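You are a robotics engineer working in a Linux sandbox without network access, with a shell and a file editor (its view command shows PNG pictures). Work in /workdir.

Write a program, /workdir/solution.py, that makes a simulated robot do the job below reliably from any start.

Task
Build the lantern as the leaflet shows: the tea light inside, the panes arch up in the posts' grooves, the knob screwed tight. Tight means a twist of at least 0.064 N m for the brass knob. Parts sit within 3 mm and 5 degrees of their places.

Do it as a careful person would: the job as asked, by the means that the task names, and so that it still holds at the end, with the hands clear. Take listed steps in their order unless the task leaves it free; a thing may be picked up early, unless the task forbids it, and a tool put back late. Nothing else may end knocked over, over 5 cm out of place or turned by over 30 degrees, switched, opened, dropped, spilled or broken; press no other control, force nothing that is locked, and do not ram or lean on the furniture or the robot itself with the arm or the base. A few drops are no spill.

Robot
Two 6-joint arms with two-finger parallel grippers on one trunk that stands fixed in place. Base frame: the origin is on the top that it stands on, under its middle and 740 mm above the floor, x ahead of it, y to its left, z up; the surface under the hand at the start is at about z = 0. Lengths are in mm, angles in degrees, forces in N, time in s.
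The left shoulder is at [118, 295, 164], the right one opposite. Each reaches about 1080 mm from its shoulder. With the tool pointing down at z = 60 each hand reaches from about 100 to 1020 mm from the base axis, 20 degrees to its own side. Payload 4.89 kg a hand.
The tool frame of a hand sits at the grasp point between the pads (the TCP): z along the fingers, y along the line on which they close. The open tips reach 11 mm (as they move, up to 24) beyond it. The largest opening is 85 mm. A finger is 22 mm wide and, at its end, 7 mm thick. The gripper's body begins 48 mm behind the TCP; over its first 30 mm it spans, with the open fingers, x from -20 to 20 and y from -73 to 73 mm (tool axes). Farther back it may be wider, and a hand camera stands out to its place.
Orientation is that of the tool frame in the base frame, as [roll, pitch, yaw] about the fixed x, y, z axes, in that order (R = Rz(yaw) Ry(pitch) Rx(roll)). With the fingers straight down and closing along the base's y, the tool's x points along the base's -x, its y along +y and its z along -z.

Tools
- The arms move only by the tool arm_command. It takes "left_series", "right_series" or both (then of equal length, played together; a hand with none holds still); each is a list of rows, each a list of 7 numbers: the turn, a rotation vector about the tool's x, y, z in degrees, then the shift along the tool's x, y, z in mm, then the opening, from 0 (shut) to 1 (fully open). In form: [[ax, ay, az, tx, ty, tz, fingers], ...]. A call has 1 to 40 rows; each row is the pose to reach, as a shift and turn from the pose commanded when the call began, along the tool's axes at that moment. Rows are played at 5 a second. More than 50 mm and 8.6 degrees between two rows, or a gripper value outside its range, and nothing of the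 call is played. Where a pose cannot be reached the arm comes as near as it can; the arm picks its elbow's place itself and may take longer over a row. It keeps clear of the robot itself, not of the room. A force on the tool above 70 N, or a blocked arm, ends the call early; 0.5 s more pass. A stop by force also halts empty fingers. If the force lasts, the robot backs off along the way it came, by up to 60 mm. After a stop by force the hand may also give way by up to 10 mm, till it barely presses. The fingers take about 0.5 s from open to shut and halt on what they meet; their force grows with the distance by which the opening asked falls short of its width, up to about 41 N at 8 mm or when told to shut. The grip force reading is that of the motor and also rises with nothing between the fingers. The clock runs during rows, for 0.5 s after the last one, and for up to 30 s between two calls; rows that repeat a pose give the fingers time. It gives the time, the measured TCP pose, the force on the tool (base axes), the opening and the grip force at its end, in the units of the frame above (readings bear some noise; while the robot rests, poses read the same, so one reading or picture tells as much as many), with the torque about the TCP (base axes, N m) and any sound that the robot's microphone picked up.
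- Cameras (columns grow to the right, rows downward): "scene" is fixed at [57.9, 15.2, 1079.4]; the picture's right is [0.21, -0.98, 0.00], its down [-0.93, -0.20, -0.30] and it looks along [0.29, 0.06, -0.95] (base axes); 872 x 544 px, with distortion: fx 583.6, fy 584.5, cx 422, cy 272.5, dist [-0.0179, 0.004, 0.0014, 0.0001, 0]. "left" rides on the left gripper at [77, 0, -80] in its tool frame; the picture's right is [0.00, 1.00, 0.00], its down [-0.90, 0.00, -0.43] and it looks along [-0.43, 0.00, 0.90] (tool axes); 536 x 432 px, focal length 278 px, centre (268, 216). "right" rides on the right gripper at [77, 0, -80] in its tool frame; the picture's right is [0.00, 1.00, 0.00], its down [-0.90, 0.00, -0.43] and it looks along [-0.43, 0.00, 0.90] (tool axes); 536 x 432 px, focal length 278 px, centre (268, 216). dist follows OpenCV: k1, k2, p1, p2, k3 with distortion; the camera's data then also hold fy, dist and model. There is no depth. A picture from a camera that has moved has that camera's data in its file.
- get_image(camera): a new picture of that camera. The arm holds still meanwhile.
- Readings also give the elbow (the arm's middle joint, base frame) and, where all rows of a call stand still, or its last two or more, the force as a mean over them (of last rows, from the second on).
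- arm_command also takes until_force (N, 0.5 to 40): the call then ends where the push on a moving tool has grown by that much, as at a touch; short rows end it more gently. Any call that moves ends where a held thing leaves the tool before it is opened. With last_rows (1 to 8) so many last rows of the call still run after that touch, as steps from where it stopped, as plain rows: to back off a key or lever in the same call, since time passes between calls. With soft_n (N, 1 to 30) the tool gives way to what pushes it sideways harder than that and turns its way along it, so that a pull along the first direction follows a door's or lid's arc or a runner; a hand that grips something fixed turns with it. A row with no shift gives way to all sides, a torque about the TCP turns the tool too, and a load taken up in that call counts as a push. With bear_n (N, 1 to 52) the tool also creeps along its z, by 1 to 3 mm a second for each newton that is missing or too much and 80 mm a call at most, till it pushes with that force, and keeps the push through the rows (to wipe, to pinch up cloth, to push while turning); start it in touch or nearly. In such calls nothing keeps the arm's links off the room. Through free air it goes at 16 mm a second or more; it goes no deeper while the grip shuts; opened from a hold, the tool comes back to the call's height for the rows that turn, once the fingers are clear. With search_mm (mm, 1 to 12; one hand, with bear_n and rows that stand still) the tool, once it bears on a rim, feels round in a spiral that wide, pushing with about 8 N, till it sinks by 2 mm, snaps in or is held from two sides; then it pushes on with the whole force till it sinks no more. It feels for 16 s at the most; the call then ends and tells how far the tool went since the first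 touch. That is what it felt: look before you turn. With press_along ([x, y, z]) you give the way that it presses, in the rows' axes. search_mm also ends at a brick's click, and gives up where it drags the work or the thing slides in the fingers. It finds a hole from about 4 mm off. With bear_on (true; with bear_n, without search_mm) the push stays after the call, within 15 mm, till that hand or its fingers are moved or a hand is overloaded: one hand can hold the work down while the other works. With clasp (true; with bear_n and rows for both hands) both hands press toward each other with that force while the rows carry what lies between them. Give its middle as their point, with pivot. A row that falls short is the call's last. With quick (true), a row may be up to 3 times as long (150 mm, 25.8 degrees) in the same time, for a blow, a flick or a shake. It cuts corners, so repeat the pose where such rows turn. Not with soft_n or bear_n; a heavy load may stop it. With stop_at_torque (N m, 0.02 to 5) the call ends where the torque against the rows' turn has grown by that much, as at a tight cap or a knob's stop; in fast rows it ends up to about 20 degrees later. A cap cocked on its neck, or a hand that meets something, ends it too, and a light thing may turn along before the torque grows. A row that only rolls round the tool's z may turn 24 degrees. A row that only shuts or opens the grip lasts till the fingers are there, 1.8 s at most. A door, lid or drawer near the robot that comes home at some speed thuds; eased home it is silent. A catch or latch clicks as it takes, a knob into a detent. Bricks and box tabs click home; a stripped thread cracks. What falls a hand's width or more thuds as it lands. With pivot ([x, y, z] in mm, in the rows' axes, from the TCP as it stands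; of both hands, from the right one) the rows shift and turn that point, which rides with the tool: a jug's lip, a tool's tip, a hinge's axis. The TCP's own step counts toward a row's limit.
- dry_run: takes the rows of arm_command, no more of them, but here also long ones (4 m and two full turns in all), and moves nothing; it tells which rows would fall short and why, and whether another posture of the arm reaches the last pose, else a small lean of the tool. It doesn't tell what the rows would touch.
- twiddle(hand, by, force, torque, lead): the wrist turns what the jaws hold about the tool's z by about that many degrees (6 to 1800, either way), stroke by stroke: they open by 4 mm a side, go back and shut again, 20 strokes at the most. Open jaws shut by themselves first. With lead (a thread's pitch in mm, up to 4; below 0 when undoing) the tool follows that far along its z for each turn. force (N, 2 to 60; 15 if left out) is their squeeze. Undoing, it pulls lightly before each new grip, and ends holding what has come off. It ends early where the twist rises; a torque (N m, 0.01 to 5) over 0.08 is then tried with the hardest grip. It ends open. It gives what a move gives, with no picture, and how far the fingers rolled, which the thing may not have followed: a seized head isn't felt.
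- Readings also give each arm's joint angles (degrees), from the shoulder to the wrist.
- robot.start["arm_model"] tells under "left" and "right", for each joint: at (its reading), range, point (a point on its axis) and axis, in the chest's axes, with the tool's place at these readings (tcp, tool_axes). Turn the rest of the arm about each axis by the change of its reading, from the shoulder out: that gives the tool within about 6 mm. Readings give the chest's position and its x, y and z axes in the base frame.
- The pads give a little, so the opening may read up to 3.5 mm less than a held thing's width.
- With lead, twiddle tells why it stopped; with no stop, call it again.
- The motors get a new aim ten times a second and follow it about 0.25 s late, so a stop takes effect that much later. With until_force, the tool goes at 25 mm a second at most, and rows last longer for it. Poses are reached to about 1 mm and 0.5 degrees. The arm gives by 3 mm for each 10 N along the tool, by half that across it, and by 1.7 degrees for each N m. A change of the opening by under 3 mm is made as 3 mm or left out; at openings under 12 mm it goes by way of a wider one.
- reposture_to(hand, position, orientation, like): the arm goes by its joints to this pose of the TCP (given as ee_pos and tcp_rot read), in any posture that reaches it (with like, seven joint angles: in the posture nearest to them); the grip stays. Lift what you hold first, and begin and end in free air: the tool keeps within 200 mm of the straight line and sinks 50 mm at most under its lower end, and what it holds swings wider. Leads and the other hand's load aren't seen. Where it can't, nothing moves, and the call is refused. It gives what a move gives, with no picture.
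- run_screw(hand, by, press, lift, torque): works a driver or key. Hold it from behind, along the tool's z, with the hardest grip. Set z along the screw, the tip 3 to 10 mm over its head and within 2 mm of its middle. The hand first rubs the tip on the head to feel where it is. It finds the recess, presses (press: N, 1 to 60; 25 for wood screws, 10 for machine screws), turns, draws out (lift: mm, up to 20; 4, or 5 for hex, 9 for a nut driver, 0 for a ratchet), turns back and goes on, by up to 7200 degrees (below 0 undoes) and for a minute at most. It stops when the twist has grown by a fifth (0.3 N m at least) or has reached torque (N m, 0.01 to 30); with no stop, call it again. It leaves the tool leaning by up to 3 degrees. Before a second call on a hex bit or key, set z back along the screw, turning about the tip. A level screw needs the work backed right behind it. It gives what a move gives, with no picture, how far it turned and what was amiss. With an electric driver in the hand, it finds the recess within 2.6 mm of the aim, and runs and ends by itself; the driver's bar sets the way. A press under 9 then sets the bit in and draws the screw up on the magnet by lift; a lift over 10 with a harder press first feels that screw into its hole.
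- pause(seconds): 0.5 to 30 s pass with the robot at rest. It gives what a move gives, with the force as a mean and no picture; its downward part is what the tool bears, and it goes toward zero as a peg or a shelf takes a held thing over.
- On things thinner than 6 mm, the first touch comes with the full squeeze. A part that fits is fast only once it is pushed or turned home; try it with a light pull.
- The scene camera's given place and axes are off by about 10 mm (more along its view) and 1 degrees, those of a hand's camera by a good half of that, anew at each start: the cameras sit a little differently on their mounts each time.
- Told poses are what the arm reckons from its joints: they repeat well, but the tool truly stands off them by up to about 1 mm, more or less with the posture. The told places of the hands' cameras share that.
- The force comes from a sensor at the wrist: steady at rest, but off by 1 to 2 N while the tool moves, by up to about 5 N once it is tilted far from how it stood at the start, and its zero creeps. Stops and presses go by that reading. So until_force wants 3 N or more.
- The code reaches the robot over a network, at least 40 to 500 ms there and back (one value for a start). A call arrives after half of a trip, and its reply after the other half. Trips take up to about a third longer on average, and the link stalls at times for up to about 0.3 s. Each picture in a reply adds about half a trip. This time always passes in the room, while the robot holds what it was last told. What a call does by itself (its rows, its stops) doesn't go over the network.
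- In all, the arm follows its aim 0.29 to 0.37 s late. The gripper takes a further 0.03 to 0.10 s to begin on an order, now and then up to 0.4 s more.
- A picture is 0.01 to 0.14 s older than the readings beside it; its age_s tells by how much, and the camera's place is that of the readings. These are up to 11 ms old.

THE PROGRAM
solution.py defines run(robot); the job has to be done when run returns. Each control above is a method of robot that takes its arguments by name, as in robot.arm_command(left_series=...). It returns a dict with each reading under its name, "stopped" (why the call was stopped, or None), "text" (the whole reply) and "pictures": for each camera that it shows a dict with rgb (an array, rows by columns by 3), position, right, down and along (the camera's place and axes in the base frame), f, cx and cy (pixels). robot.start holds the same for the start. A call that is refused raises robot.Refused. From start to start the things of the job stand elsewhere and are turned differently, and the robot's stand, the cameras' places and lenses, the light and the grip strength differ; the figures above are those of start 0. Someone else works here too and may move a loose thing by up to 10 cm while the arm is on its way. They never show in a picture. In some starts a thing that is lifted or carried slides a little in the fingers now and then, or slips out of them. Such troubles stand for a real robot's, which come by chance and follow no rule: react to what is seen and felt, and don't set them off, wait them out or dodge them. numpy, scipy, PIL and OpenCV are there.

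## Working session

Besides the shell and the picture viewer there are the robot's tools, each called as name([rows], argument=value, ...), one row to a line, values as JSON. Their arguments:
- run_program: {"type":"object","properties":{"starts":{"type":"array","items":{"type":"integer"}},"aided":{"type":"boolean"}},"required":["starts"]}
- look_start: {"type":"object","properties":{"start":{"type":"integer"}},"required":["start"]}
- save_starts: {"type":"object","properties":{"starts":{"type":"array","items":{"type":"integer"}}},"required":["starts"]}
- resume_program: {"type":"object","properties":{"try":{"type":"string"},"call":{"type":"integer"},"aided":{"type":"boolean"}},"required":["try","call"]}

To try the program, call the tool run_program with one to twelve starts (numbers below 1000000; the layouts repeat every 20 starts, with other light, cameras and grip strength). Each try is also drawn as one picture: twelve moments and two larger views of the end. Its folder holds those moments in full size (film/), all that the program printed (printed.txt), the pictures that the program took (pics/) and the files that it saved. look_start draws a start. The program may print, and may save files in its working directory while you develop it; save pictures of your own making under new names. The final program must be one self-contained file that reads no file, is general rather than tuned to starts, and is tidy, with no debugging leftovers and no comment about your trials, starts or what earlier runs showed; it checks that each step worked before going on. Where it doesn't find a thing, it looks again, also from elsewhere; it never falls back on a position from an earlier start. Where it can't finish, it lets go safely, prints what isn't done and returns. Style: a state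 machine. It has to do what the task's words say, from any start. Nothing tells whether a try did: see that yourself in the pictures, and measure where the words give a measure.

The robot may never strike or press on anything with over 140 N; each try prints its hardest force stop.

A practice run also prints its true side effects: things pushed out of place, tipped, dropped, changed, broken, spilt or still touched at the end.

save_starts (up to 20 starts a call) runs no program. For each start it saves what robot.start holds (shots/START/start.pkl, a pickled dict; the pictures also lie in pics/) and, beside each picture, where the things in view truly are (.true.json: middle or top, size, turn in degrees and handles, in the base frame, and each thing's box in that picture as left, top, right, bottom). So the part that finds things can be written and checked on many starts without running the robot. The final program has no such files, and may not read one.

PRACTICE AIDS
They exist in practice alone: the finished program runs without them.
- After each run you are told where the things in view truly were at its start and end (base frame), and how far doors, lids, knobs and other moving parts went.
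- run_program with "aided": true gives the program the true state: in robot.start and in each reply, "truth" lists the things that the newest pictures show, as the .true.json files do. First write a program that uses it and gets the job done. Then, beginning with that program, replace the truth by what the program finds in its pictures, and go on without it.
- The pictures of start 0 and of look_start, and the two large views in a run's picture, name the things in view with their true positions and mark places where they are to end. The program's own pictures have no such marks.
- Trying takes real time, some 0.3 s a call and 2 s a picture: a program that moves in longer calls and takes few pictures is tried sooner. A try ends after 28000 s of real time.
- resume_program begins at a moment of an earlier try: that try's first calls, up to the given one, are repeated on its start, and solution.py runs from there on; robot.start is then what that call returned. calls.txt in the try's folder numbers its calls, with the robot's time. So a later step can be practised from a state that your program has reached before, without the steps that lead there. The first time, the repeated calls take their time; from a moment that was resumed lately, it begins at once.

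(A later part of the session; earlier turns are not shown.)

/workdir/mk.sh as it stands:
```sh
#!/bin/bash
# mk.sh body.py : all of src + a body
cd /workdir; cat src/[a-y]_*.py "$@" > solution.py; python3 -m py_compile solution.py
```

run_program(starts=[44,45,46,47,48,49,56,59,50,53,55,58])

```text
start 44: the program ran to its end; ended at 1584 s after 1004 calls; force stops 0; side effects: none; picture: runs/026_start44/film.png
truly, at the start (base frame, mm): brass candle holder middle [205.0, 3.0, 10.0], turned 115.0 degrees; battery tea light middle [242.0, -88.0, 36.0], turned -134.0 degrees; grooved post middle [375.0, 105.0, 69.0], turned -90.0 degrees; grooved post middle [445.0, 105.0, 69.0], turned 0.0 degrees; grooved post middle [375.0, 35.0, 69.0], turned 0.0 degrees; grooved post middle [445.0, 35.0, 69.0], turned -180.0 degrees; stamped acetate pane middle [448.0, -310.0, 61.0], turned -90.0 degrees; stamped acetate pane middle [378.0, -310.0, 61.0], turned -90.0 degrees; stamped acetate pane middle [448.0, -420.0, 61.0], turned -90.0 degrees; stamped acetate pane middle [378.0, -420.0, 61.0], turned -90.0 degrees; square lantern frame middle [243.0, -208.0, 16.0], turned -165.0 degrees; lantern roof middle [305.0, -372.0, 38.0], turned -23.0 degrees; brass knob middle [271.0, 141.0, 22.0], turned -15.0 degrees; lantern leaflet middle [644.0, -248.0, 133.0], turned -90.0 degrees; lantern foot middle [385.0, -145.0, 19.0], turned -90.0 degrees; lantern board middle [375.0, -145.0, 14.0], turned -90.0 degrees
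truly, at the end (base frame, mm): brass candle holder middle [386.0, -145.0, 32.0], turned -95.0 degrees; battery tea light middle [386.0, -145.0, 52.0], turned -134.0 degrees; grooved post middle [426.0, -185.0, 74.0], turned -90.0 degrees; grooved post middle [346.0, -105.0, 74.0], turned 90.0 degrees; grooved post middle [346.0, -185.0, 74.0], turned -180.0 degrees; grooved post middle [426.0, -105.0, 74.0], turned 0.0 degrees; stamped acetate pane middle [346.0, -145.0, 81.0], turned 90.0 degrees; stamped acetate pane middle [386.0, -105.0, 81.0], turned 0.0 degrees; stamped acetate pane middle [426.0, -145.0, 81.0], turned 91.0 degrees; stamped acetate pane middle [386.0, -185.0, 81.0], turned -180.0 degrees; square lantern frame middle [387.0, -144.0, 132.0], turned 0.0 degrees; lantern roof middle [388.0, -144.0, 161.0], turned -90.0 degrees; brass knob middle [296.0, -282.0, 21.0], turned -60.0 degrees
trouble: stopped in row 6 (left hand): the held thing left the tool; the commanded pose is now the measured one
trouble: stopped in row 10 (left hand): the held thing left the tool; the commanded pose is now the measured one
trouble: the knob does not go in
trouble: the knob does not go in
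trouble: the knob does not go in
trouble: the right arm cannot reach [ 305. -277.   39.]
trouble: the fingers missed the knob
trouble: the fingers missed the knob
trouble: the fingers met something on the way to the knob
trouble: the right arm finds no way aside
trouble: the right arm finds no way aside
trouble: the right arm cannot reach [ 302. -275.   39.]
trouble: the knob does not go in
trouble: the knob does not go in
not done: knob

start 45: the program ran to its end; ended at 949 s after 496 calls; force stops 0; side effects: none; picture: runs/026_start45/film.png
truly, at the start (base frame, mm): brass candle holder middle [501.0, 272.0, 19.0], turned 145.0 degrees; battery tea light middle [194.0, 297.0, 19.0], turned 84.0 degrees; grooved post middle [375.0, 255.0, 69.0], turned -90.0 degrees; grooved post middle [445.0, 255.0, 69.0], turned 0.0 degrees; grooved post middle [375.0, 185.0, 69.0], turned 0.0 degrees; grooved post middle [445.0, 185.0, 69.0], turned 180.0 degrees; stamped acetate pane middle [448.0, -160.0, 61.0], turned -90.0 degrees; stamped acetate pane middle [378.0, -160.0, 61.0], turned -90.0 degrees; stamped acetate pane middle [448.0, -270.0, 61.0], turned -90.0 degrees; stamped acetate pane middle [378.0, -270.0, 61.0], turned -90.0 degrees; square lantern frame middle [214.0, 68.0, 14.0], turned 7.0 degrees; lantern roof middle [273.0, -181.0, 38.0], turned -101.0 degrees; brass knob middle [210.0, -70.0, 13.0], turned -115.0 degrees; lantern leaflet middle [637.0, -2.0, 133.0], turned -91.0 degrees; lantern foot middle [385.0, 5.0, 19.0], turned -90.0 degrees; lantern board middle [375.0, 5.0, 14.0], turned -90.0 degrees
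truly, at the end (base frame, mm): brass candle holder middle [385.0, 6.0, 32.0], turned 116.0 degrees; battery tea light middle [385.0, 6.0, 52.0], turned -150.0 degrees; grooved post middle [425.0, -35.0, 74.0], turned -91.0 degrees; grooved post middle [346.0, 45.0, 74.0], turned 89.0 degrees; grooved post middle [345.0, -34.0, 74.0], turned 179.0 degrees; grooved post middle [425.0, 45.0, 74.0], turned -1.0 degrees; stamped acetate pane middle [345.0, 6.0, 81.0], turned 89.0 degrees; stamped acetate pane middle [386.0, 45.0, 81.0], turned -1.0 degrees; stamped acetate pane middle [425.0, 4.0, 81.0], turned 89.0 degrees; stamped acetate pane middle [385.0, -35.0, 81.0], turned 179.0 degrees; square lantern frame middle [385.0, 5.0, 132.0], turned -2.0 degrees; lantern roof middle [385.0, 5.0, 161.0], turned -93.0 degrees; brass knob middle [385.0, 5.0, 193.0], turned 124.0 degrees
the lantern is built

start 46: the program ran to its end; ended at 1425 s after 730 calls; force stops 0; side effects: none; picture: runs/026_start46/film.png
truly, at the start (base frame, mm): brass candle holder middle [151.0, 187.0, 19.0], turned -69.0 degrees; battery tea light middle [185.0, -4.0, 36.0], turned -66.0 degrees; grooved post middle [275.0, 155.0, 69.0], turned -90.0 degrees; grooved post middle [345.0, 155.0, 69.0], turned 0.0 degrees; grooved post middle [275.0, 85.0, 69.0], turned 0.0 degrees; grooved post middle [345.0, 85.0, 69.0], turned -180.0 degrees; stamped acetate pane middle [348.0, -260.0, 61.0], turned -90.0 degrees; stamped acetate pane middle [281.0, -260.0, 61.0], turned -90.0 degrees; stamped acetate pane middle [351.0, -370.0, 61.0], turned -90.0 degrees; stamped acetate pane middle [281.0, -370.0, 61.0], turned -90.0 degrees; square lantern frame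 middle [196.0, -240.0, 16.0], turned -90.0 degrees; lantern roof middle [193.0, -372.0, 38.0], turned -90.0 degrees; brass knob middle [165.0, -151.0, 22.0], turned -45.0 degrees; lantern leaflet middle [532.0, -82.0, 133.0], turned -90.0 degrees; lantern foot middle [286.0, -95.0, 19.0], turned -90.0 degrees; lantern board middle [276.0, -95.0, 14.0], turned -90.0 degrees
truly, at the end (base frame, mm): brass candle holder middle [286.0, -94.0, 32.0], turned -40.0 degrees; battery tea light middle [286.0, -95.0, 52.0], turned 112.0 degrees; grooved post middle [325.0, -135.0, 74.0], turned -91.0 degrees; grooved post middle [246.0, -55.0, 74.0], turned 89.0 degrees; grooved post middle [246.0, -134.0, 74.0], turned 179.0 degrees; grooved post middle [326.0, -55.0, 74.0], turned -1.0 degrees; stamped acetate pane middle [246.0, -94.0, 81.0], turned 90.0 degrees; stamped acetate pane middle [285.0, -135.0, 81.0], turned -1.0 degrees; square lantern frame middle [286.0, -94.0, 132.0], turned 88.0 degrees; lantern roof middle [286.0, -94.0, 161.0], turned 87.0 degrees; brass knob middle [286.0, -94.0, 193.0], turned -100.0 degrees
trouble: stopped in row 10 (left hand): the held thing left the tool; the commanded pose is now the measured one
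trouble: the knob is not where it was
trouble: no way to take hold of the knob or to move it
trouble: no way to take hold of the knob or to move it
trouble: stopped in row 6 (left hand): the held thing left the tool; the commanded pose is now the measured one
the lantern is built

start 47: the program ran to its end; ended at 909 s after 493 calls; force stops 0; side effects: none; picture: runs/026_start47/film.png
truly, at the start (base frame, mm): brass candle holder middle [168.0, 200.0, 15.0], turned -171.0 degrees; battery tea light middle [279.0, 107.0, 36.0], turned 104.0 degrees; grooved post middle [325.0, 255.0, 69.0], turned -90.0 degrees; grooved post middle [395.0, 255.0, 69.0], turned 0.0 degrees; grooved post middle [325.0, 185.0, 69.0], turned 0.0 degrees; grooved post middle [395.0, 185.0, 69.0], turned 180.0 degrees; stamped acetate pane middle [398.0, -160.0, 61.0], turned -90.0 degrees; stamped acetate pane middle [328.0, -160.0, 61.0], turned -90.0 degrees; stamped acetate pane middle [398.0, -270.0, 61.0], turned -90.0 degrees; stamped acetate pane middle [328.0, -270.0, 61.0], turned -90.0 degrees; square lantern frame middle [157.0, -17.0, 14.0], turned 127.0 degrees; lantern roof middle [226.0, -227.0, 38.0], turned 38.0 degrees; brass knob middle [194.0, 147.0, 22.0], turned -15.0 degrees; lantern leaflet middle [586.0, -39.0, 133.0], turned -89.0 degrees; lantern foot middle [335.0, 5.0, 19.0], turned -90.0 degrees; lantern board middle [325.0, 5.0, 14.0], turned -90.0 degrees
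truly, at the end (base frame, mm): brass candle holder middle [335.0, 4.0, 32.0], turned -21.0 degrees; battery tea light middle [335.0, 4.0, 52.0], turned 14.0 degrees; grooved post middle [375.0, -35.0, 74.0], turned -90.0 degrees; grooved post middle [295.0, 45.0, 74.0], turned 89.0 degrees; grooved post middle [295.0, -35.0, 74.0], turned 180.0 degrees; stamped acetate pane middle [295.0, 5.0, 81.0], turned 89.0 degrees; stamped acetate pane middle [335.0, -35.0, 81.0], turned -1.0 degrees; square lantern frame middle [335.0, 5.0, 132.0], turned 89.0 degrees; lantern roof middle [335.0, 5.0, 161.0], turned 88.0 degrees; brass knob middle [335.0, 5.0, 193.0], turned -15.0 degrees
the lantern is built

start 48: the program ran to its end; ended at 1159 s after 577 calls; force stops 0; side effects: none; picture: runs/026_start48/film.png
truly, at the start (base frame, mm): brass candle holder middle [206.0, 310.0, 10.0], turned -157.0 degrees; battery tea light middle [259.0, 227.0, 36.0], turned -159.0 degrees; grooved post middle [375.0, 305.0, 69.0], turned -90.0 degrees; grooved post middle [445.0, 305.0, 69.0], turned 0.0 degrees; grooved post middle [375.0, 235.0, 69.0], turned 0.0 degrees; grooved post middle [445.0, 235.0, 69.0], turned -180.0 degrees; stamped acetate pane middle [448.0, -110.0, 61.0], turned -90.0 degrees; stamped acetate pane middle [378.0, -110.0, 61.0], turned -90.0 degrees; stamped acetate pane middle [448.0, -220.0, 61.0], turned -90.0 degrees; stamped acetate pane middle [378.0, -220.0, 61.0], turned -90.0 degrees; square lantern frame middle [237.0, -87.0, 16.0], turned 126.0 degrees; lantern roof middle [528.0, -222.0, 36.0], turned -2.0 degrees; brass knob middle [286.0, 94.0, 22.0], turned 34.0 degrees; lantern leaflet middle [641.0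, 134.0, 133.0], turned -92.0 degrees; lantern foot middle [385.0, 55.0, 19.0], turned -90.0 degrees; lantern board middle [375.0, 55.0, 14.0], turned -90.0 degrees
truly, at the end (base frame, mm): brass candle holder middle [385.0, 55.0, 32.0], turned 28.0 degrees; battery tea light middle [385.0, 55.0, 52.0], turned 105.0 degrees; grooved post middle [425.0, 15.0, 74.0], turned -91.0 degrees; grooved post middle [345.0, 95.0, 74.0], turned 89.0 degrees; grooved post middle [345.0, 15.0, 74.0], turned 180.0 degrees; stamped acetate pane middle [345.0, 56.0, 81.0], turned 89.0 degrees; stamped acetate pane middle [385.0, 15.0, 81.0], turned 179.0 degrees; square lantern frame middle [385.0, 56.0, 132.0], turned 180.0 degrees; lantern roof middle [385.0, 56.0, 161.0], turned -1.0 degrees; brass knob middle [385.0, 56.0, 193.0], turned -55.0 degrees
trouble: stopped in row 6 (left hand): the held thing left the tool; the commanded pose is now the measured one
trouble: stopped in row 15 (left hand): the held thing left the tool; the commanded pose is now the measured one
trouble: no place to put the knob down
the lantern is built

start 49: the program ran to its end; ended at 1162 s after 510 calls; force stops 0; side effects: none; picture: runs/026_start49/film.png
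truly, at the start (base frame, mm): brass candle holder middle [178.0, 73.0, 17.0], turned 58.0 degrees; battery tea light middle [442.0, 282.0, 36.0], turned -176.0 degrees; grooved post middle [325.0, 255.0, 69.0], turned -90.0 degrees; grooved post middle [395.0, 255.0, 69.0], turned 0.0 degrees; grooved post middle [325.0, 185.0, 69.0], turned 0.0 degrees; grooved post middle [395.0, 185.0, 69.0], turned 180.0 degrees; stamped acetate pane middle [398.0, -160.0, 61.0], turned -90.0 degrees; stamped acetate pane middle [328.0, -160.0, 61.0], turned -90.0 degrees; stamped acetate pane middle [398.0, -270.0, 61.0], turned -90.0 degrees; stamped acetate pane middle [328.0, -270.0, 61.0], turned -90.0 degrees; square lantern frame middle [169.0, -53.0, 14.0], turned 106.0 degrees; lantern roof middle [242.0, -272.0, 38.0], turned -90.0 degrees; brass knob middle [211.0, 152.0, 22.0], turned 1.0 degrees; lantern leaflet middle [581.0, 27.0, 133.0], turned -89.0 degrees; lantern foot middle [335.0, 5.0, 19.0], turned -90.0 degrees; lantern board middle [325.0, 5.0, 14.0], turned -90.0 degrees
truly, at the end (base frame, mm): brass candle holder middle [335.0, 4.0, 32.0], turned -125.0 degrees; battery tea light middle [335.0, 4.0, 52.0], turned 64.0 degrees; grooved post middle [375.0, -35.0, 74.0], turned -90.0 degrees; grooved post middle [295.0, 45.0, 74.0], turned 90.0 degrees; grooved post middle [295.0, -35.0, 74.0], turned 179.0 degrees; stamped acetate pane middle [295.0, 5.0, 81.0], turned 89.0 degrees; stamped acetate pane middle [334.0, -35.0, 81.0], turned 179.0 degrees; square lantern frame middle [335.0, 5.0, 132.0], turned -91.0 degrees; lantern roof middle [335.0, 5.0, 161.0], turned -2.0 degrees; brass knob middle [335.0, 5.0, 193.0], turned 7.0 degrees
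the lantern is built

start 56: the program ran to its end; ended at 990 s after 525 calls; force stops 0; side effects: none; picture: runs/026_start56/film.png
truly, at the start (base frame, mm): brass candle holder middle [264.0, 197.0, 19.0], turned 158.0 degrees; battery tea light middle [194.0, -36.0, 19.0], turned -85.0 degrees; grooved post middle [375.0, 205.0, 69.0], turned -90.0 degrees; grooved post middle [445.0, 205.0, 69.0], turned 0.0 degrees; grooved post middle [375.0, 135.0, 69.0], turned 0.0 degrees; grooved post middle [445.0, 135.0, 69.0], turned 180.0 degrees; stamped acetate pane middle [448.0, -210.0, 61.0], turned -90.0 degrees; stamped acetate pane middle [378.0, -210.0, 61.0], turned -90.0 degrees; stamped acetate pane middle [448.0, -320.0, 61.0], turned -90.0 degrees; stamped acetate pane middle [378.0, -320.0, 61.0], turned -90.0 degrees; square lantern frame middle [295.0, -190.0, 16.0], turned -90.0 degrees; lantern roof middle [292.0, -322.0, 38.0], turned -90.0 degrees; brass knob middle [453.0, 245.0, 22.0], turned 65.0 degrees; lantern leaflet middle [638.0, -60.0, 133.0], turned -90.0 degrees; lantern foot middle [385.0, -45.0, 19.0], turned -90.0 degrees; lantern board middle [375.0, -45.0, 14.0], turned -90.0 degrees
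truly, at the end (base frame, mm): brass candle holder middle [385.0, -45.0, 32.0], turned -143.0 degrees; battery tea light middle [386.0, -44.0, 52.0], turned -27.0 degrees; grooved post middle [424.0, -86.0, 74.0], turned -91.0 degrees; grooved post middle [346.0, -4.0, 74.0], turned 88.0 degrees; grooved post middle [344.0, -84.0, 74.0], turned 178.0 degrees; stamped acetate pane middle [345.0, -43.0, 81.0], turned -92.0 degrees; stamped acetate pane middle [384.0, -85.0, 81.0], turned 178.0 degrees; square lantern frame middle [385.0, -45.0, 132.0], turned -92.0 degrees; lantern roof middle [385.0, -45.0, 161.0], turned 177.0 degrees; brass knob middle [385.0, -45.0, 193.0], turned 124.0 degrees
the lantern is built

start 59: the program ran to its end; ended at 1206 s after 523 calls; force stops 0; side effects: none; picture: runs/026_start59/film.png
truly, at the start (base frame, mm): brass candle holder middle [309.0, 331.0, 19.0], turned 143.0 degrees; battery tea light middle [193.0, 277.0, 19.0], turned 85.0 degrees; grooved post middle [375.0, 305.0, 69.0], turned -90.0 degrees; grooved post middle [445.0, 305.0, 69.0], turned 0.0 degrees; grooved post middle [375.0, 235.0, 69.0], turned 0.0 degrees; grooved post middle [445.0, 235.0, 69.0], turned -180.0 degrees; stamped acetate pane middle [448.0, -110.0, 61.0], turned -90.0 degrees; stamped acetate pane middle [378.0, -110.0, 61.0], turned -90.0 degrees; stamped acetate pane middle [448.0, -220.0, 61.0], turned -90.0 degrees; stamped acetate pane middle [378.0, -220.0, 61.0], turned -90.0 degrees; square lantern frame middle [239.0, 54.0, 16.0], turned -30.0 degrees; lantern roof middle [307.0, -115.0, 38.0], turned 78.0 degrees; brass knob middle [240.0, 188.0, 22.0], turned 8.0 degrees; lantern leaflet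 middle [640.0, 55.0, 133.0], turned -90.0 degrees; lantern foot middle [385.0, 55.0, 19.0], turned -90.0 degrees; lantern board middle [375.0, 55.0, 14.0], turned -90.0 degrees
truly, at the end (base frame, mm): brass candle holder middle [385.0, 55.0, 32.0], turned 172.0 degrees; battery tea light middle [386.0, 54.0, 52.0], turned 31.0 degrees; grooved post middle [425.0, 15.0, 74.0], turned -91.0 degrees; grooved post middle [345.0, 95.0, 74.0], turned 89.0 degrees; grooved post middle [345.0, 15.0, 74.0], turned 179.0 degrees; stamped acetate pane middle [345.0, 55.0, 81.0], turned 89.0 degrees; stamped acetate pane middle [384.0, 15.0, 81.0], turned -1.0 degrees; square lantern frame middle [385.0, 55.0, 132.0], turned 178.0 degrees; lantern roof middle [385.0, 55.0, 161.0], turned 87.0 degrees; brass knob middle [385.0, 55.0, 193.0], turned -13.0 degrees
the lantern is built

start 50: the program ran to its end; ended at 921 s after 491 calls; force stops 0; side effects: none; picture: runs/026_start50/film.png
truly, at the start (base frame, mm): brass candle holder middle [234.0, 30.0, 19.0], turned -74.0 degrees; battery tea light middle [160.0, -84.0, 27.0], turned -3.0 degrees; grooved post middle [325.0, 255.0, 69.0], turned -90.0 degrees; grooved post middle [395.0, 255.0, 69.0], turned 0.0 degrees; grooved post middle [325.0, 185.0, 69.0], turned 0.0 degrees; grooved post middle [395.0, 185.0, 69.0], turned 180.0 degrees; stamped acetate pane middle [398.0, -160.0, 61.0], turned -90.0 degrees; stamped acetate pane middle [328.0, -160.0, 61.0], turned -90.0 degrees; stamped acetate pane middle [398.0, -270.0, 61.0], turned -90.0 degrees; stamped acetate pane middle [328.0, -270.0, 61.0], turned -90.0 degrees; square lantern frame middle [245.0, -140.0,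 16.0], turned -90.0 degrees; lantern roof middle [242.0, -272.0, 38.0], turned -90.0 degrees; brass knob middle [451.0, 238.0, 22.0], turned 1.0 degrees; lantern leaflet middle [589.0, 9.0, 133.0], turned -92.0 degrees; lantern foot middle [335.0, 5.0, 19.0], turned -90.0 degrees; lantern board middle [325.0, 5.0, 14.0], turned -90.0 degrees
truly, at the end (base frame, mm): brass candle holder middle [335.0, 5.0, 32.0], turned -74.0 degrees; battery tea light middle [335.0, 5.0, 52.0], turned -153.0 degrees; grooved post middle [375.0, -35.0, 74.0], turned -90.0 degrees; grooved post middle [295.0, 45.0, 74.0], turned 90.0 degrees; grooved post middle [295.0, -35.0, 74.0], turned 180.0 degrees; stamped acetate pane middle [295.0, 6.0, 81.0], turned 89.0 degrees; stamped acetate pane middle [335.0, -35.0, 81.0], turned 179.0 degrees; square lantern frame middle [335.0, 5.0, 132.0], turned 89.0 degrees; lantern roof middle [335.0, 5.0, 161.0], turned -2.0 degrees; brass knob middle [335.0, 5.0, 193.0], turned -174.0 degrees
the lantern is built

start 53: the program ran to its end; ended at 1024 s after 547 calls; force stops 0; side effects: none; picture: runs/026_start53/film.png
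truly, at the start (base frame, mm): brass candle holder middle [142.0, 110.0, 19.0], turned -86.0 degrees; battery tea light middle [182.0, -12.0, 36.0], turned -127.0 degrees; grooved post middle [275.0, 205.0, 69.0], turned -90.0 degrees; grooved post middle [345.0, 205.0, 69.0], turned 0.0 degrees; grooved post middle [275.0, 135.0, 69.0], turned 0.0 degrees; grooved post middle [345.0, 135.0, 69.0], turned -180.0 degrees; stamped acetate pane middle [348.0, -210.0, 61.0], turned -90.0 degrees; stamped acetate pane middle [278.0, -210.0, 61.0], turned -90.0 degrees; stamped acetate pane middle [348.0, -320.0, 61.0], turned -90.0 degrees; stamped acetate pane middle [278.0, -320.0, 61.0], turned -90.0 degrees; square lantern frame middle [131.0, -170.0, 16.0], turned 23.0 degrees; lantern roof middle [192.0, -322.0, 38.0], turned -90.0 degrees; brass knob middle [204.0, 210.0, 22.0], turned 60.0 degrees; lantern leaflet middle [537.0, -52.0, 133.0], turned -88.0 degrees; lantern foot middle [285.0, -45.0, 19.0], turned -90.0 degrees; lantern board middle [275.0, -45.0, 14.0], turned -90.0 degrees
truly, at the end (base frame, mm): brass candle holder middle [286.0, -45.0, 32.0], turned -26.0 degrees; battery tea light middle [285.0, -45.0, 52.0], turned 84.0 degrees; grooved post middle [325.0, -85.0, 74.0], turned -90.0 degrees; grooved post middle [245.0, -5.0, 74.0], turned 89.0 degrees; grooved post middle [245.0, -85.0, 74.0], turned 180.0 degrees; stamped acetate pane middle [245.0, -45.0, 81.0], turned 89.0 degrees; stamped acetate pane middle [284.0, -85.0, 81.0], turned -1.0 degrees; square lantern frame middle [285.0, -45.0, 132.0], turned -92.0 degrees; lantern roof middle [285.0, -45.0, 161.0], turned 87.0 degrees; brass knob middle [285.0, -45.0, 193.0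], turned -47.0 degrees
the lantern is built

start 55: the program ran to its end; ended at 930 s after 501 calls; force stops 0; side effects: none; picture: runs/026_start55/film.png
truly, at the start (base frame, mm): brass candle holder middle [301.0, 246.0, 19.0], turned -180.0 degrees; battery tea light middle [208.0, 179.0, 27.0], turned -178.0 degrees; grooved post middle [375.0, 305.0, 69.0], turned -90.0 degrees; grooved post middle [445.0, 305.0, 69.0], turned 0.0 degrees; grooved post middle [375.0, 235.0, 69.0], turned 0.0 degrees; grooved post middle [445.0, 235.0, 69.0], turned -180.0 degrees; stamped acetate pane middle [448.0, -110.0, 61.0], turned -90.0 degrees; stamped acetate pane middle [378.0, -110.0, 61.0], turned -90.0 degrees; stamped acetate pane middle [448.0, -220.0, 61.0], turned -90.0 degrees; stamped acetate pane middle [378.0, -220.0, 61.0], turned -90.0 degrees; square lantern frame middle [228.0, 29.0, 15.0], turned 60.0 degrees; lantern roof middle [292.0, -222.0, 38.0], turned -90.0 degrees; brass knob middle [337.0, 303.0, 22.0], turned -63.0 degrees; lantern leaflet middle [642.0, 80.0, 133.0], turned -91.0 degrees; lantern foot middle [385.0, 55.0, 19.0], turned -90.0 degrees; lantern board middle [375.0, 55.0, 14.0], turned -90.0 degrees
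truly, at the end (base frame, mm): brass candle holder middle [385.0, 55.0, 32.0], turned 31.0 degrees; battery tea light middle [386.0, 55.0, 52.0], turned 91.0 degrees; grooved post middle [425.0, 15.0, 74.0], turned -90.0 degrees; grooved post middle [345.0, 95.0, 74.0], turned 89.0 degrees; grooved post middle [345.0, 15.0, 74.0], turned 180.0 degrees; stamped acetate pane middle [345.0, 56.0, 81.0], turned 89.0 degrees; stamped acetate pane middle [384.0, 15.0, 81.0], turned 179.0 degrees; square lantern frame middle [385.0, 55.0, 132.0], turned -92.0 degrees; lantern roof middle [385.0, 55.0, 161.0], turned -93.0 degrees; brass knob middle [385.0, 55.0, 193.0], turned -89.0 degrees
trouble: stopped in row 14 (left hand): the held thing left the tool; the commanded pose is now the measured one
the lantern is built

start 58: the program ran to its end; ended at 1197 s after 529 calls; force stops 0; side effects: none; picture: runs/026_start58/film.png
truly, at the start (base frame, mm): brass candle holder middle [279.0, 178.0, 19.0], turned 157.0 degrees; grooved post middle [375.0, 205.0, 69.0], turned -90.0 degrees; grooved post middle [445.0, 205.0, 69.0], turned 0.0 degrees; grooved post middle [375.0, 135.0, 69.0], turned 0.0 degrees; grooved post middle [445.0, 135.0, 69.0], turned -180.0 degrees; stamped acetate pane middle [448.0, -210.0, 61.0], turned -90.0 degrees; stamped acetate pane middle [378.0, -210.0, 61.0], turned -90.0 degrees; stamped acetate pane middle [448.0, -320.0, 61.0], turned -90.0 degrees; stamped acetate pane middle [378.0, -320.0, 61.0], turned -90.0 degrees; square lantern frame middle [218.0, -8.0, 14.0], turned 83.0 degrees; lantern roof middle [305.0, -296.0, 38.0], turned -175.0 degrees; brass knob middle [221.0, -176.0, 17.0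], turned -72.0 degrees; lantern leaflet middle [647.0, -182.0, 133.0], turned -90.0 degrees; lantern foot middle [385.0, -45.0, 19.0], turned -90.0 degrees; lantern board middle [375.0, -45.0, 14.0], turned -90.0 degrees
truly, at the end (base frame, mm): brass candle holder middle [385.0, -45.0, 32.0], turned -143.0 degrees; battery tea light middle [385.0, -44.0, 52.0], turned -2.0 degrees; grooved post middle [425.0, -85.0, 74.0], turned -91.0 degrees; grooved post middle [345.0, -5.0, 74.0], turned 89.0 degrees; grooved post middle [345.0, -84.0, 74.0], turned 179.0 degrees; grooved post middle [425.0, -5.0, 74.0], turned 0.0 degrees; stamped acetate pane middle [345.0, -44.0, 81.0], turned -90.0 degrees; stamped acetate pane middle [385.0, -5.0, 81.0], turned 179.0 degrees; stamped acetate pane middle [425.0, -45.0, 81.0], turned -91.0 degrees; stamped acetate pane middle [385.0, -85.0, 81.0], turned 179.0 degrees; square lantern frame middle [385.0, -44.0, 132.0], turned 89.0 degrees; lantern roof middle [385.0, -44.0, 161.0], turned -92.0 degrees; brass knob middle [385.0, -44.0, 193.0], turned -160.0 degrees
trouble: the post is not seen in its place
the lantern is built
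```

```bash
cd /workdir; cat > t41.py <<'E'
import sys, glob, json, os, numpy as np, cv2
d, a, b = sys.argv[1], int(sys.argv[2]), int(sys.argv[3]); step = int(sys.argv[4]) if len(sys.argv) > 4 else 1
pics = sorted(glob.glob(d + '/pics/*_left.png') + glob.glob(d + '/pics/*_right.png'), key=lambda s: int(os.path.basename(s).split('_')[0]))
pics = [p for p in pics if a <= int(os.path.basename(p).split('_')[0]) <= b][::step][:30]
tiles = []
for p in pics:
    t = cv2.resize(cv2.imread(p), (268, 216), interpolation=cv2.INTER_AREA); t = (255 * (t / 255.) ** 0.75).astype(np.uint8)
    cv2.putText(t, os.path.basename(p)[:-4], (2, 14), 0, 0.5, (0, 255, 255)); tiles.append(t)
while len(tiles) % 6: tiles.append(np.zeros_like(tiles[0]))
cv2.imwrite('v/a.png', np.vstack([np.hstack(tiles[i:i + 6]) for i in range(0, len(tiles), 6)]))
E
s=44; ls runs/026_start$s/pics/*.png | xargs -n1 basename | sed 's/.png//; s/_left/L/; s/_right/R/; s/_scene/S/' | sort -n | tr '\n' ' ' | cut -c560-; python3 t41.py runs/026_start44 490 640
```

```text
 441R 444R 454R 455L 457R 458L 464R 465L 470R 473R 477R 486R 487L 489R 490L 495R 496L 502R 505R 508R 516R 517L 519R 520L 525R 526L 532L 535L 538L 548L 551L 556L 559L 563L 569L 577R 580R 583R 592R 593L 595R 596L 612R 613L 629R 630L 666R 667L 669R 670L 686R 687L 704R 705L 740R 741L 743R 744L 761R 762L 778R 779L 813R 819R 822R 825R 831R 834R 838R 846R 849R 852R 860R 863R 867R 880R 883R 893R 899R 902R 905R 914R 915L 917R 918L 934R 935L 952R 953L 988R 989L 991R 992L 1009R 1010L 1026R 1027L 1057R 
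```

View /workdir/v/a.png

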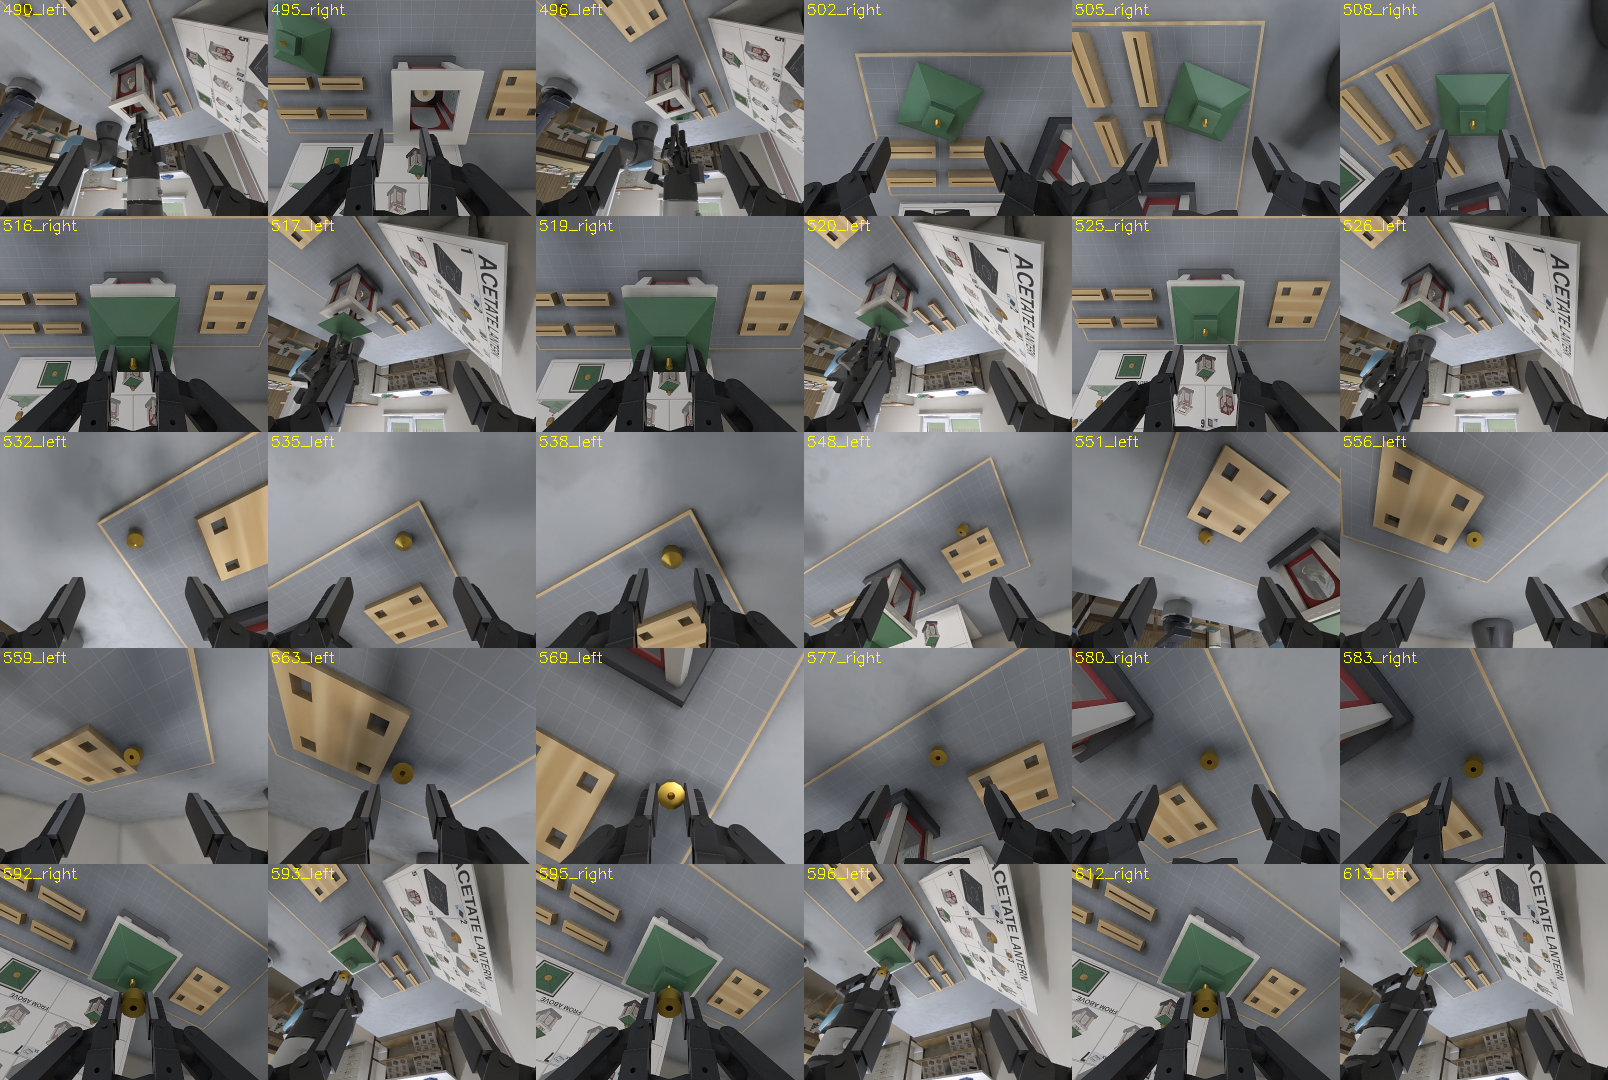

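```bash
cd /workdir; for s in 46 48; do ls runs/026_start$s/pics/*.png | xargs -n1 basename | sed 's/.png//; s/_left/L/; s/_right/R/; s/_scene/S/' | sort -n | tr '\n' ' ' | cut -c620-; echo; done; python3 t41.py runs/026_start44 810 920; cp v/a.png v/b.png; python3 t41.py runs/026_start46 505 800
```

```text
 521R 531R 532L 534R 535L 540R 541L 546R 549R 563R 572R 573L 575R 576L 593R 594L 599R 600L 605R 608R 611R 617R 620R 652R 655R 684R 687R 697L 703L 712L 715L 719L 723L 726L 736L 740L 743L 747L 750L 758L 759R 761L 762R 789L 

 499L 504R 507R 510R 519R 520L 522R 523L 528R 529L 534R 537R 540R 548R 549L 552R 553L 558R 559L 564L 567L 570L 578L 586L 589L 592L 600L 601R 603L 604R 631L 
```

View /workdir/v/b.png

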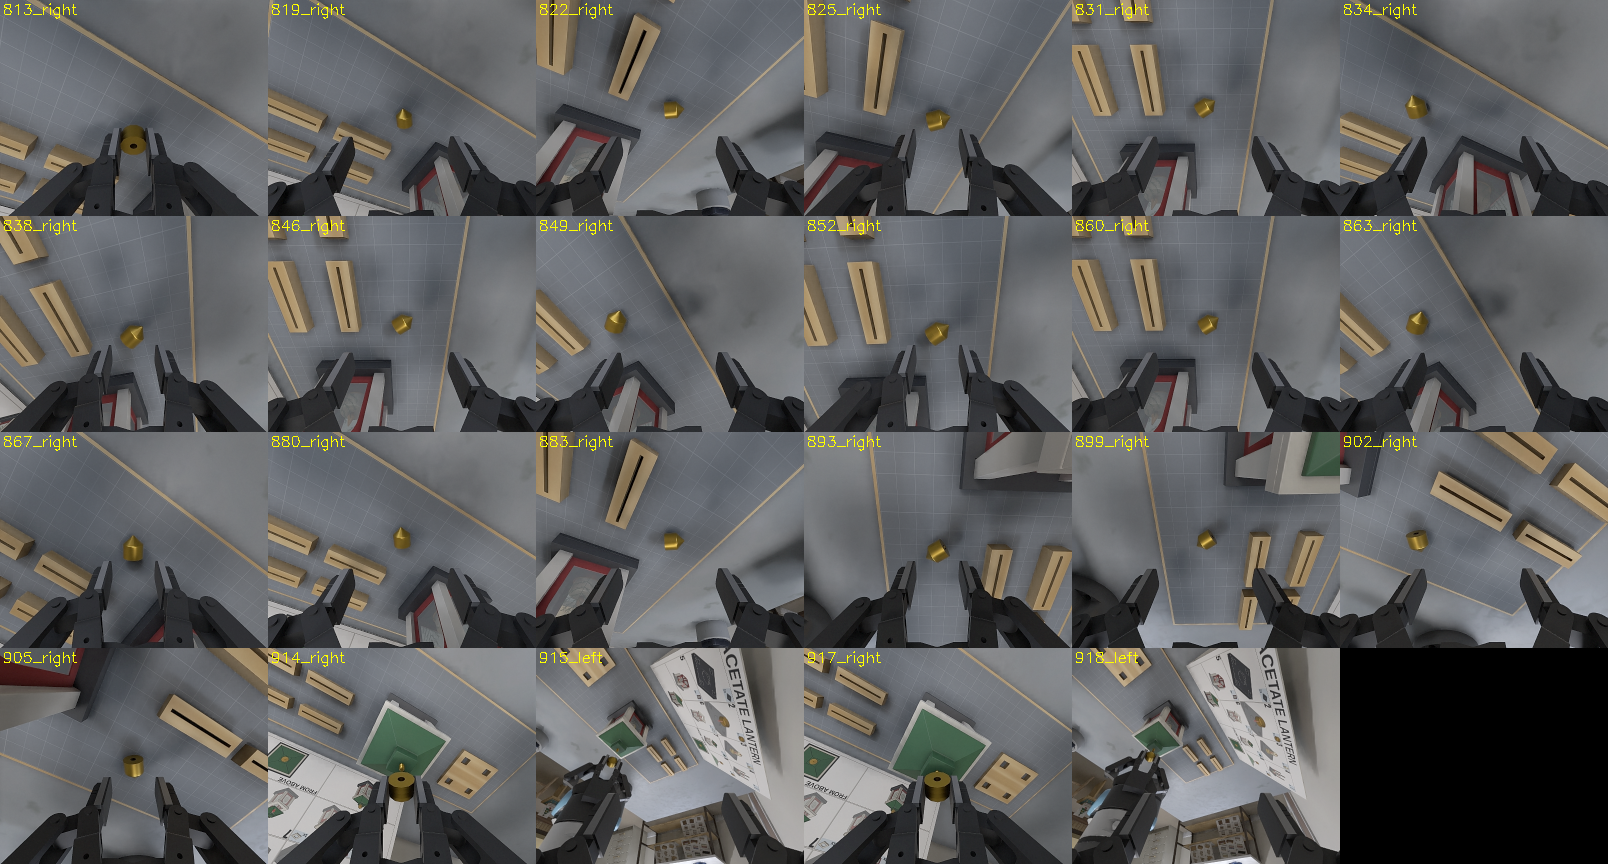

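View /workdir/v/a.png

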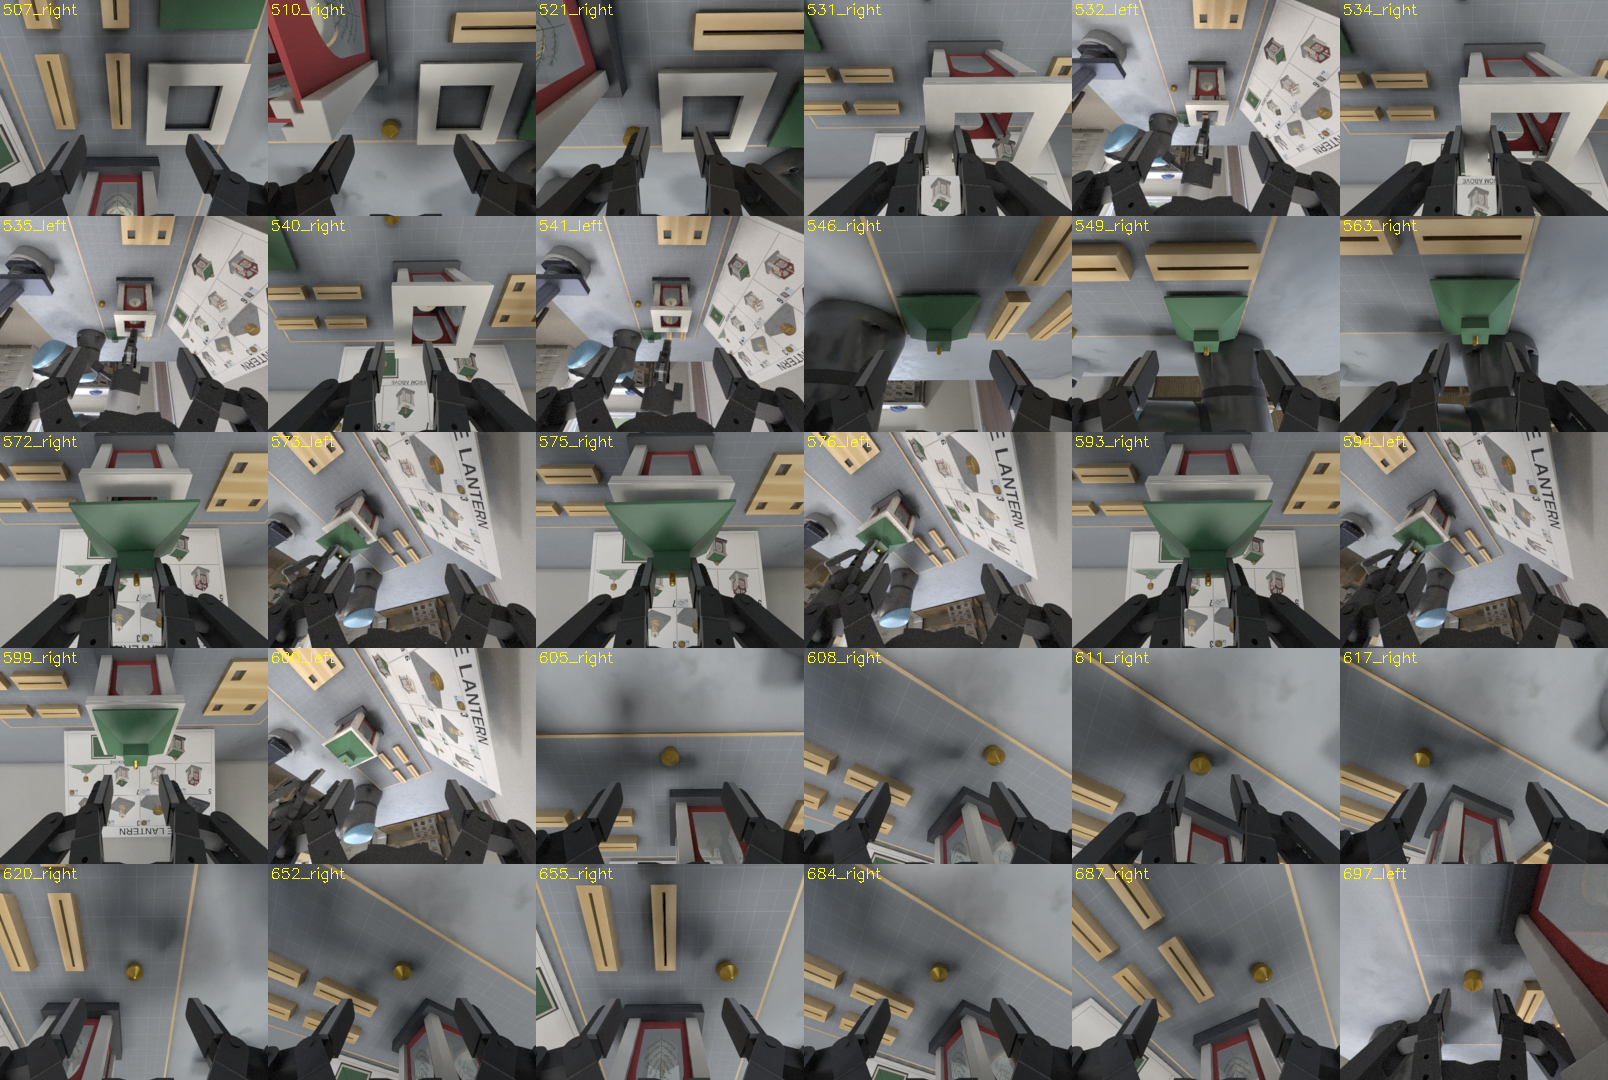

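```bash
cd /workdir; cat dev.py; cat t27.py | head -40; nproc; cat drop.sh; grep -l "DROP knob" runs/*/log.txt runs/*/printed.txt 2>/dev/null
```

```text
import glob,pickle,json,sys,time
for f in sorted(glob.glob('/workdir/src/[a-y]_*.py')): exec(compile(open(f).read(),f,'exec'))
np.set_printoptions(precision=2,suppress=True,linewidth=170)
def draw(view,bodies,camera=None,k=2,crop=None,others=(),gamma=0.7,res=True):
    camera=view.camera if camera is None else camera
    im=(255*(view.rgb[:,:,::-1]/255.)**gamma).astype(np.uint8)
    im=cv2.resize(im,None,fx=k,fy=k,interpolation=cv2.INTER_CUBIC)
    al=[]
    for b in bodies:
        rest=list(others)+[(o.shape.solids,o.pose) for o in bodies if o is not b]
        p,uv,n=visible_edges(view,camera,b,rest)
        if not len(p): continue
        off,st=edge_offsets(view,uv,n,2)
        al.append(uv)
        for q,o,s in zip(uv,off,st):
            c=(0,255,0) if (s>1.5 and abs(o)<0.8) else (0,0,255)
            cv2.circle(im,tuple(np.round(((q+.5)*k-.5)*16).astype(int)),16,c,-1,cv2.LINE_AA,4)
    if crop and al:
        al=np.vstack(al)*k; c=(al.min(0)+al.max(0))/2; w=max((al.max(0)-al.min(0)).max()/2*1.25,30)
        im=cv2.getRectSubPix(im,(int(2*w),int(2*w)),tuple(map(float,c))); im=cv2.resize(im,(crop,crop),interpolation=cv2.INTER_AREA if 2*w>crop else cv2.INTER_CUBIC)
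    return im
def sheet(ims,cols,name):
    h=max(i.shape[0] for i in ims); w=max(i.shape[1] for i in ims)
    out=np.zeros((h*((len(ims)+cols-1)//cols),w*cols,3),np.uint8)
    for n,i in enumerate(ims): out[n//cols*h:n//cols*h+i.shape[0],n%cols*w:n%cols*w+i.shape[1]]=i
    cv2.imwrite('/workdir/v/'+name+'.png',out)
def load(path):
    d=pickle.load(open(path,'rb')); st=d['start']; nom={}
    for h in('left','right'):
        T=pose(st[h+'_ee_pos'],Rotation.from_euler('xyz',st[h+'_tcp_rot'],degrees=True).as_matrix())
        nom[h]=inv(T)@View(st['pictures'][h]).camera
    views=[]
    for s in d['shots']:
        v=View(s['pic'],[(finger_solids(w)+HAND_SOLIDS[:1],T) for w,T in zip(s['widths'],s['tools'])])
        v.tag,v.side,v.truth=s['tag'],s['side'],s['truth']
        if v.side!='scene':
            v.tool=s['tools'][v.side=='right']; v.camera=v.tool@nom[v.side]
        views.append(v)
    return views,st,nom
def tr(st,n): return [t for t in st['truth'] if n in t['name']]
def calib(views,st,nom,verbose=True):
    c=tr(st,'foot')[0]['centre']; out={}
    for h in nom:
        vs=[v for v in views if v.side==h and v.tag=='cal']
        F=Loose(upright((c[0],c[1],29)),(5,5,1,0,0,2),shape=FOOT)
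        mount=Loose(np.eye(4),(6,6,9,.6,.6,.5))
        wob=[Loose(np.eye(4),(.3,.3,.3,.05,.05,.05)) for v in vs]
        fit(vs,[F],cameras=[[mount,w] for w in wob],reaches=(16,12,8,5,3,2,2))
        if verbose: print(h,F.x,round(F.support,2),mount.x,mount.spread)
        for v in views:
            if v.side==h: v.camera=v.camera@mount.pose
        out[h]=F.pose
    return out
def shots_of(run):
    d=pickle.load(open(f'/workdir/runs/{run}/state.pkl','rb')); out=[]
    for n,s in enumerate(d['shots']):
        v = View(dict(rgb=s['rgb'], right=s['camera'][:3, 0], down=s['camera'][:3, 1], along=s['camera'][:3, 2], position=s['camera'][:3, 3], f=s['focal'][0], fy=s['focal'][1], cx=s['centre'][0] + .5, cy=s['centre'][1] + .5),
             [(finger_solids(w) + ([] if np.allclose(T, s['tool']) else HAND_SOLIDS), T) for w, T in zip(s['widths'], s['tools'])])
        v.tool, v.n, v.truth, v.side, v.widths = s['tool'], n, s['truth'], s['side'], s['widths']; out.append(v)
    return out
PARTS = dict((p.name, p) for p in (HOLDER, LIGHT, POST, PANE, FRAME, ROOF, KNOB))
class Dummy:
    class Refused(Exception): pass
    def dry_run(self,**a): return dict(text='ok',stopped=None)
def states(run):
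    d=pickle.load(open(f'/workdir/runs/{run}/state.pkl','rb')); return d
def builder(d,call):
    import io
    name,blob,n=d['saved'][call]
    def view_of(n):
        s=d['shots'][n]
        v = View(dict(rgb=s['rgb'], right=s['camera'][:3, 0], down=s['camera'][:3, 1], along=s['camera'][:3, 2], position=s['camera'][:3, 3], f=s['focal'][0], fy=s['focal'][1], cx=s['centre'][0] + .5, cy=s['centre'][1] + .5),
             [(finger_solids(w) + ([] if np.allclose(T, s['tool']) else HAND_SOLIDS), T) for w, T in zip(s['widths'], s['tools'])])
        v.tool, v.n, v.truth, v.side = s['tool'], n, s['truth'], s['side']; return v
    class Get(pickle.Unpickler):
        def persistent_load(self, p):
            return {'part': lambda: PARTS[p[1]], 'robot': lambda: Dummy() if p[1] else Dummy.Refused, 'class': lambda: globals()[p[1]], 'view': lambda: view_of(p[1]) if p[1] >= 0 else None}[p[0]]()
    b = Builder.__new__(Builder); b.__dict__.update(Get(io.BytesIO(blob)).load()); b.name=name; b.nshots=n; b.view_of=view_of
    return b
# replay every examine offline
from dev import *
for run in sys.argv[1:]:
  d=states(run); calls=sorted(d['saved']); done=0
  for call,nxt in zip(calls,calls[1:]):
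    if d['saved'][call][0]!='examine': continue
    b=builder(d,call); n0,n1=d['saved'][call][2],d['saved'][nxt][2]
    if n1-n0<3: continue
    done+=1
    if done>5: break
    views=b.views+[b.view_of(n) for n in range(n0,n0+3)]; th=b.thing; part=th.part; w=b.world
    known,masks,seat=w.known(th),w.alike(th),w.foot@b.step.seat
    pl=sightings(views[0],part,known,masks,w.foot); place=min(pl,key=lambda p:np.linalg.norm((p-apply(th.pose,part.middle))[:2]))
    t=time.time(); g=[seat]; o=[]
    for k in (2,3,4):
        T,sure=unravel(views[:k],part,place,known,masks,w.foot,g); place=apply(T,part.middle); g=[T]
        c=apply(T,part.shape.corners[:,2].max()/2*Z)
        tr_=min([t for v in views for t in v.truth if part.name in t['name']],key=lambda t:np.linalg.norm(t['centre']-c))
        o.append('sure %.2f odd %.1f err %.1f lean %.0f/%d'%(sure,oddness(part,T,known,w.foot),np.linalg.norm(tr_['centre']-c),lean(T),tr_['tilt']))
    print(run,call,part.name,' | '.join(o),'t %.0f'%(time.time()-t),flush=True)
2
#!/bin/bash
# drop.sh "spec" : dev build with forced drops
cd /workdir; sed "s#^DROP = None#DROP = $1#" tail.py > /tmp/tail_d.py; ./mk.sh /tmp/tail_d.py
runs/019_start10/log.txt
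runs/019_start12/log.txt
runs/019_start9/log.txt
runs/023_start0/log.txt
runs/023_start1/log.txt
runs/023_start16/log.txt
runs/023_start4/log.txt
runs/023_start6/log.txt
```

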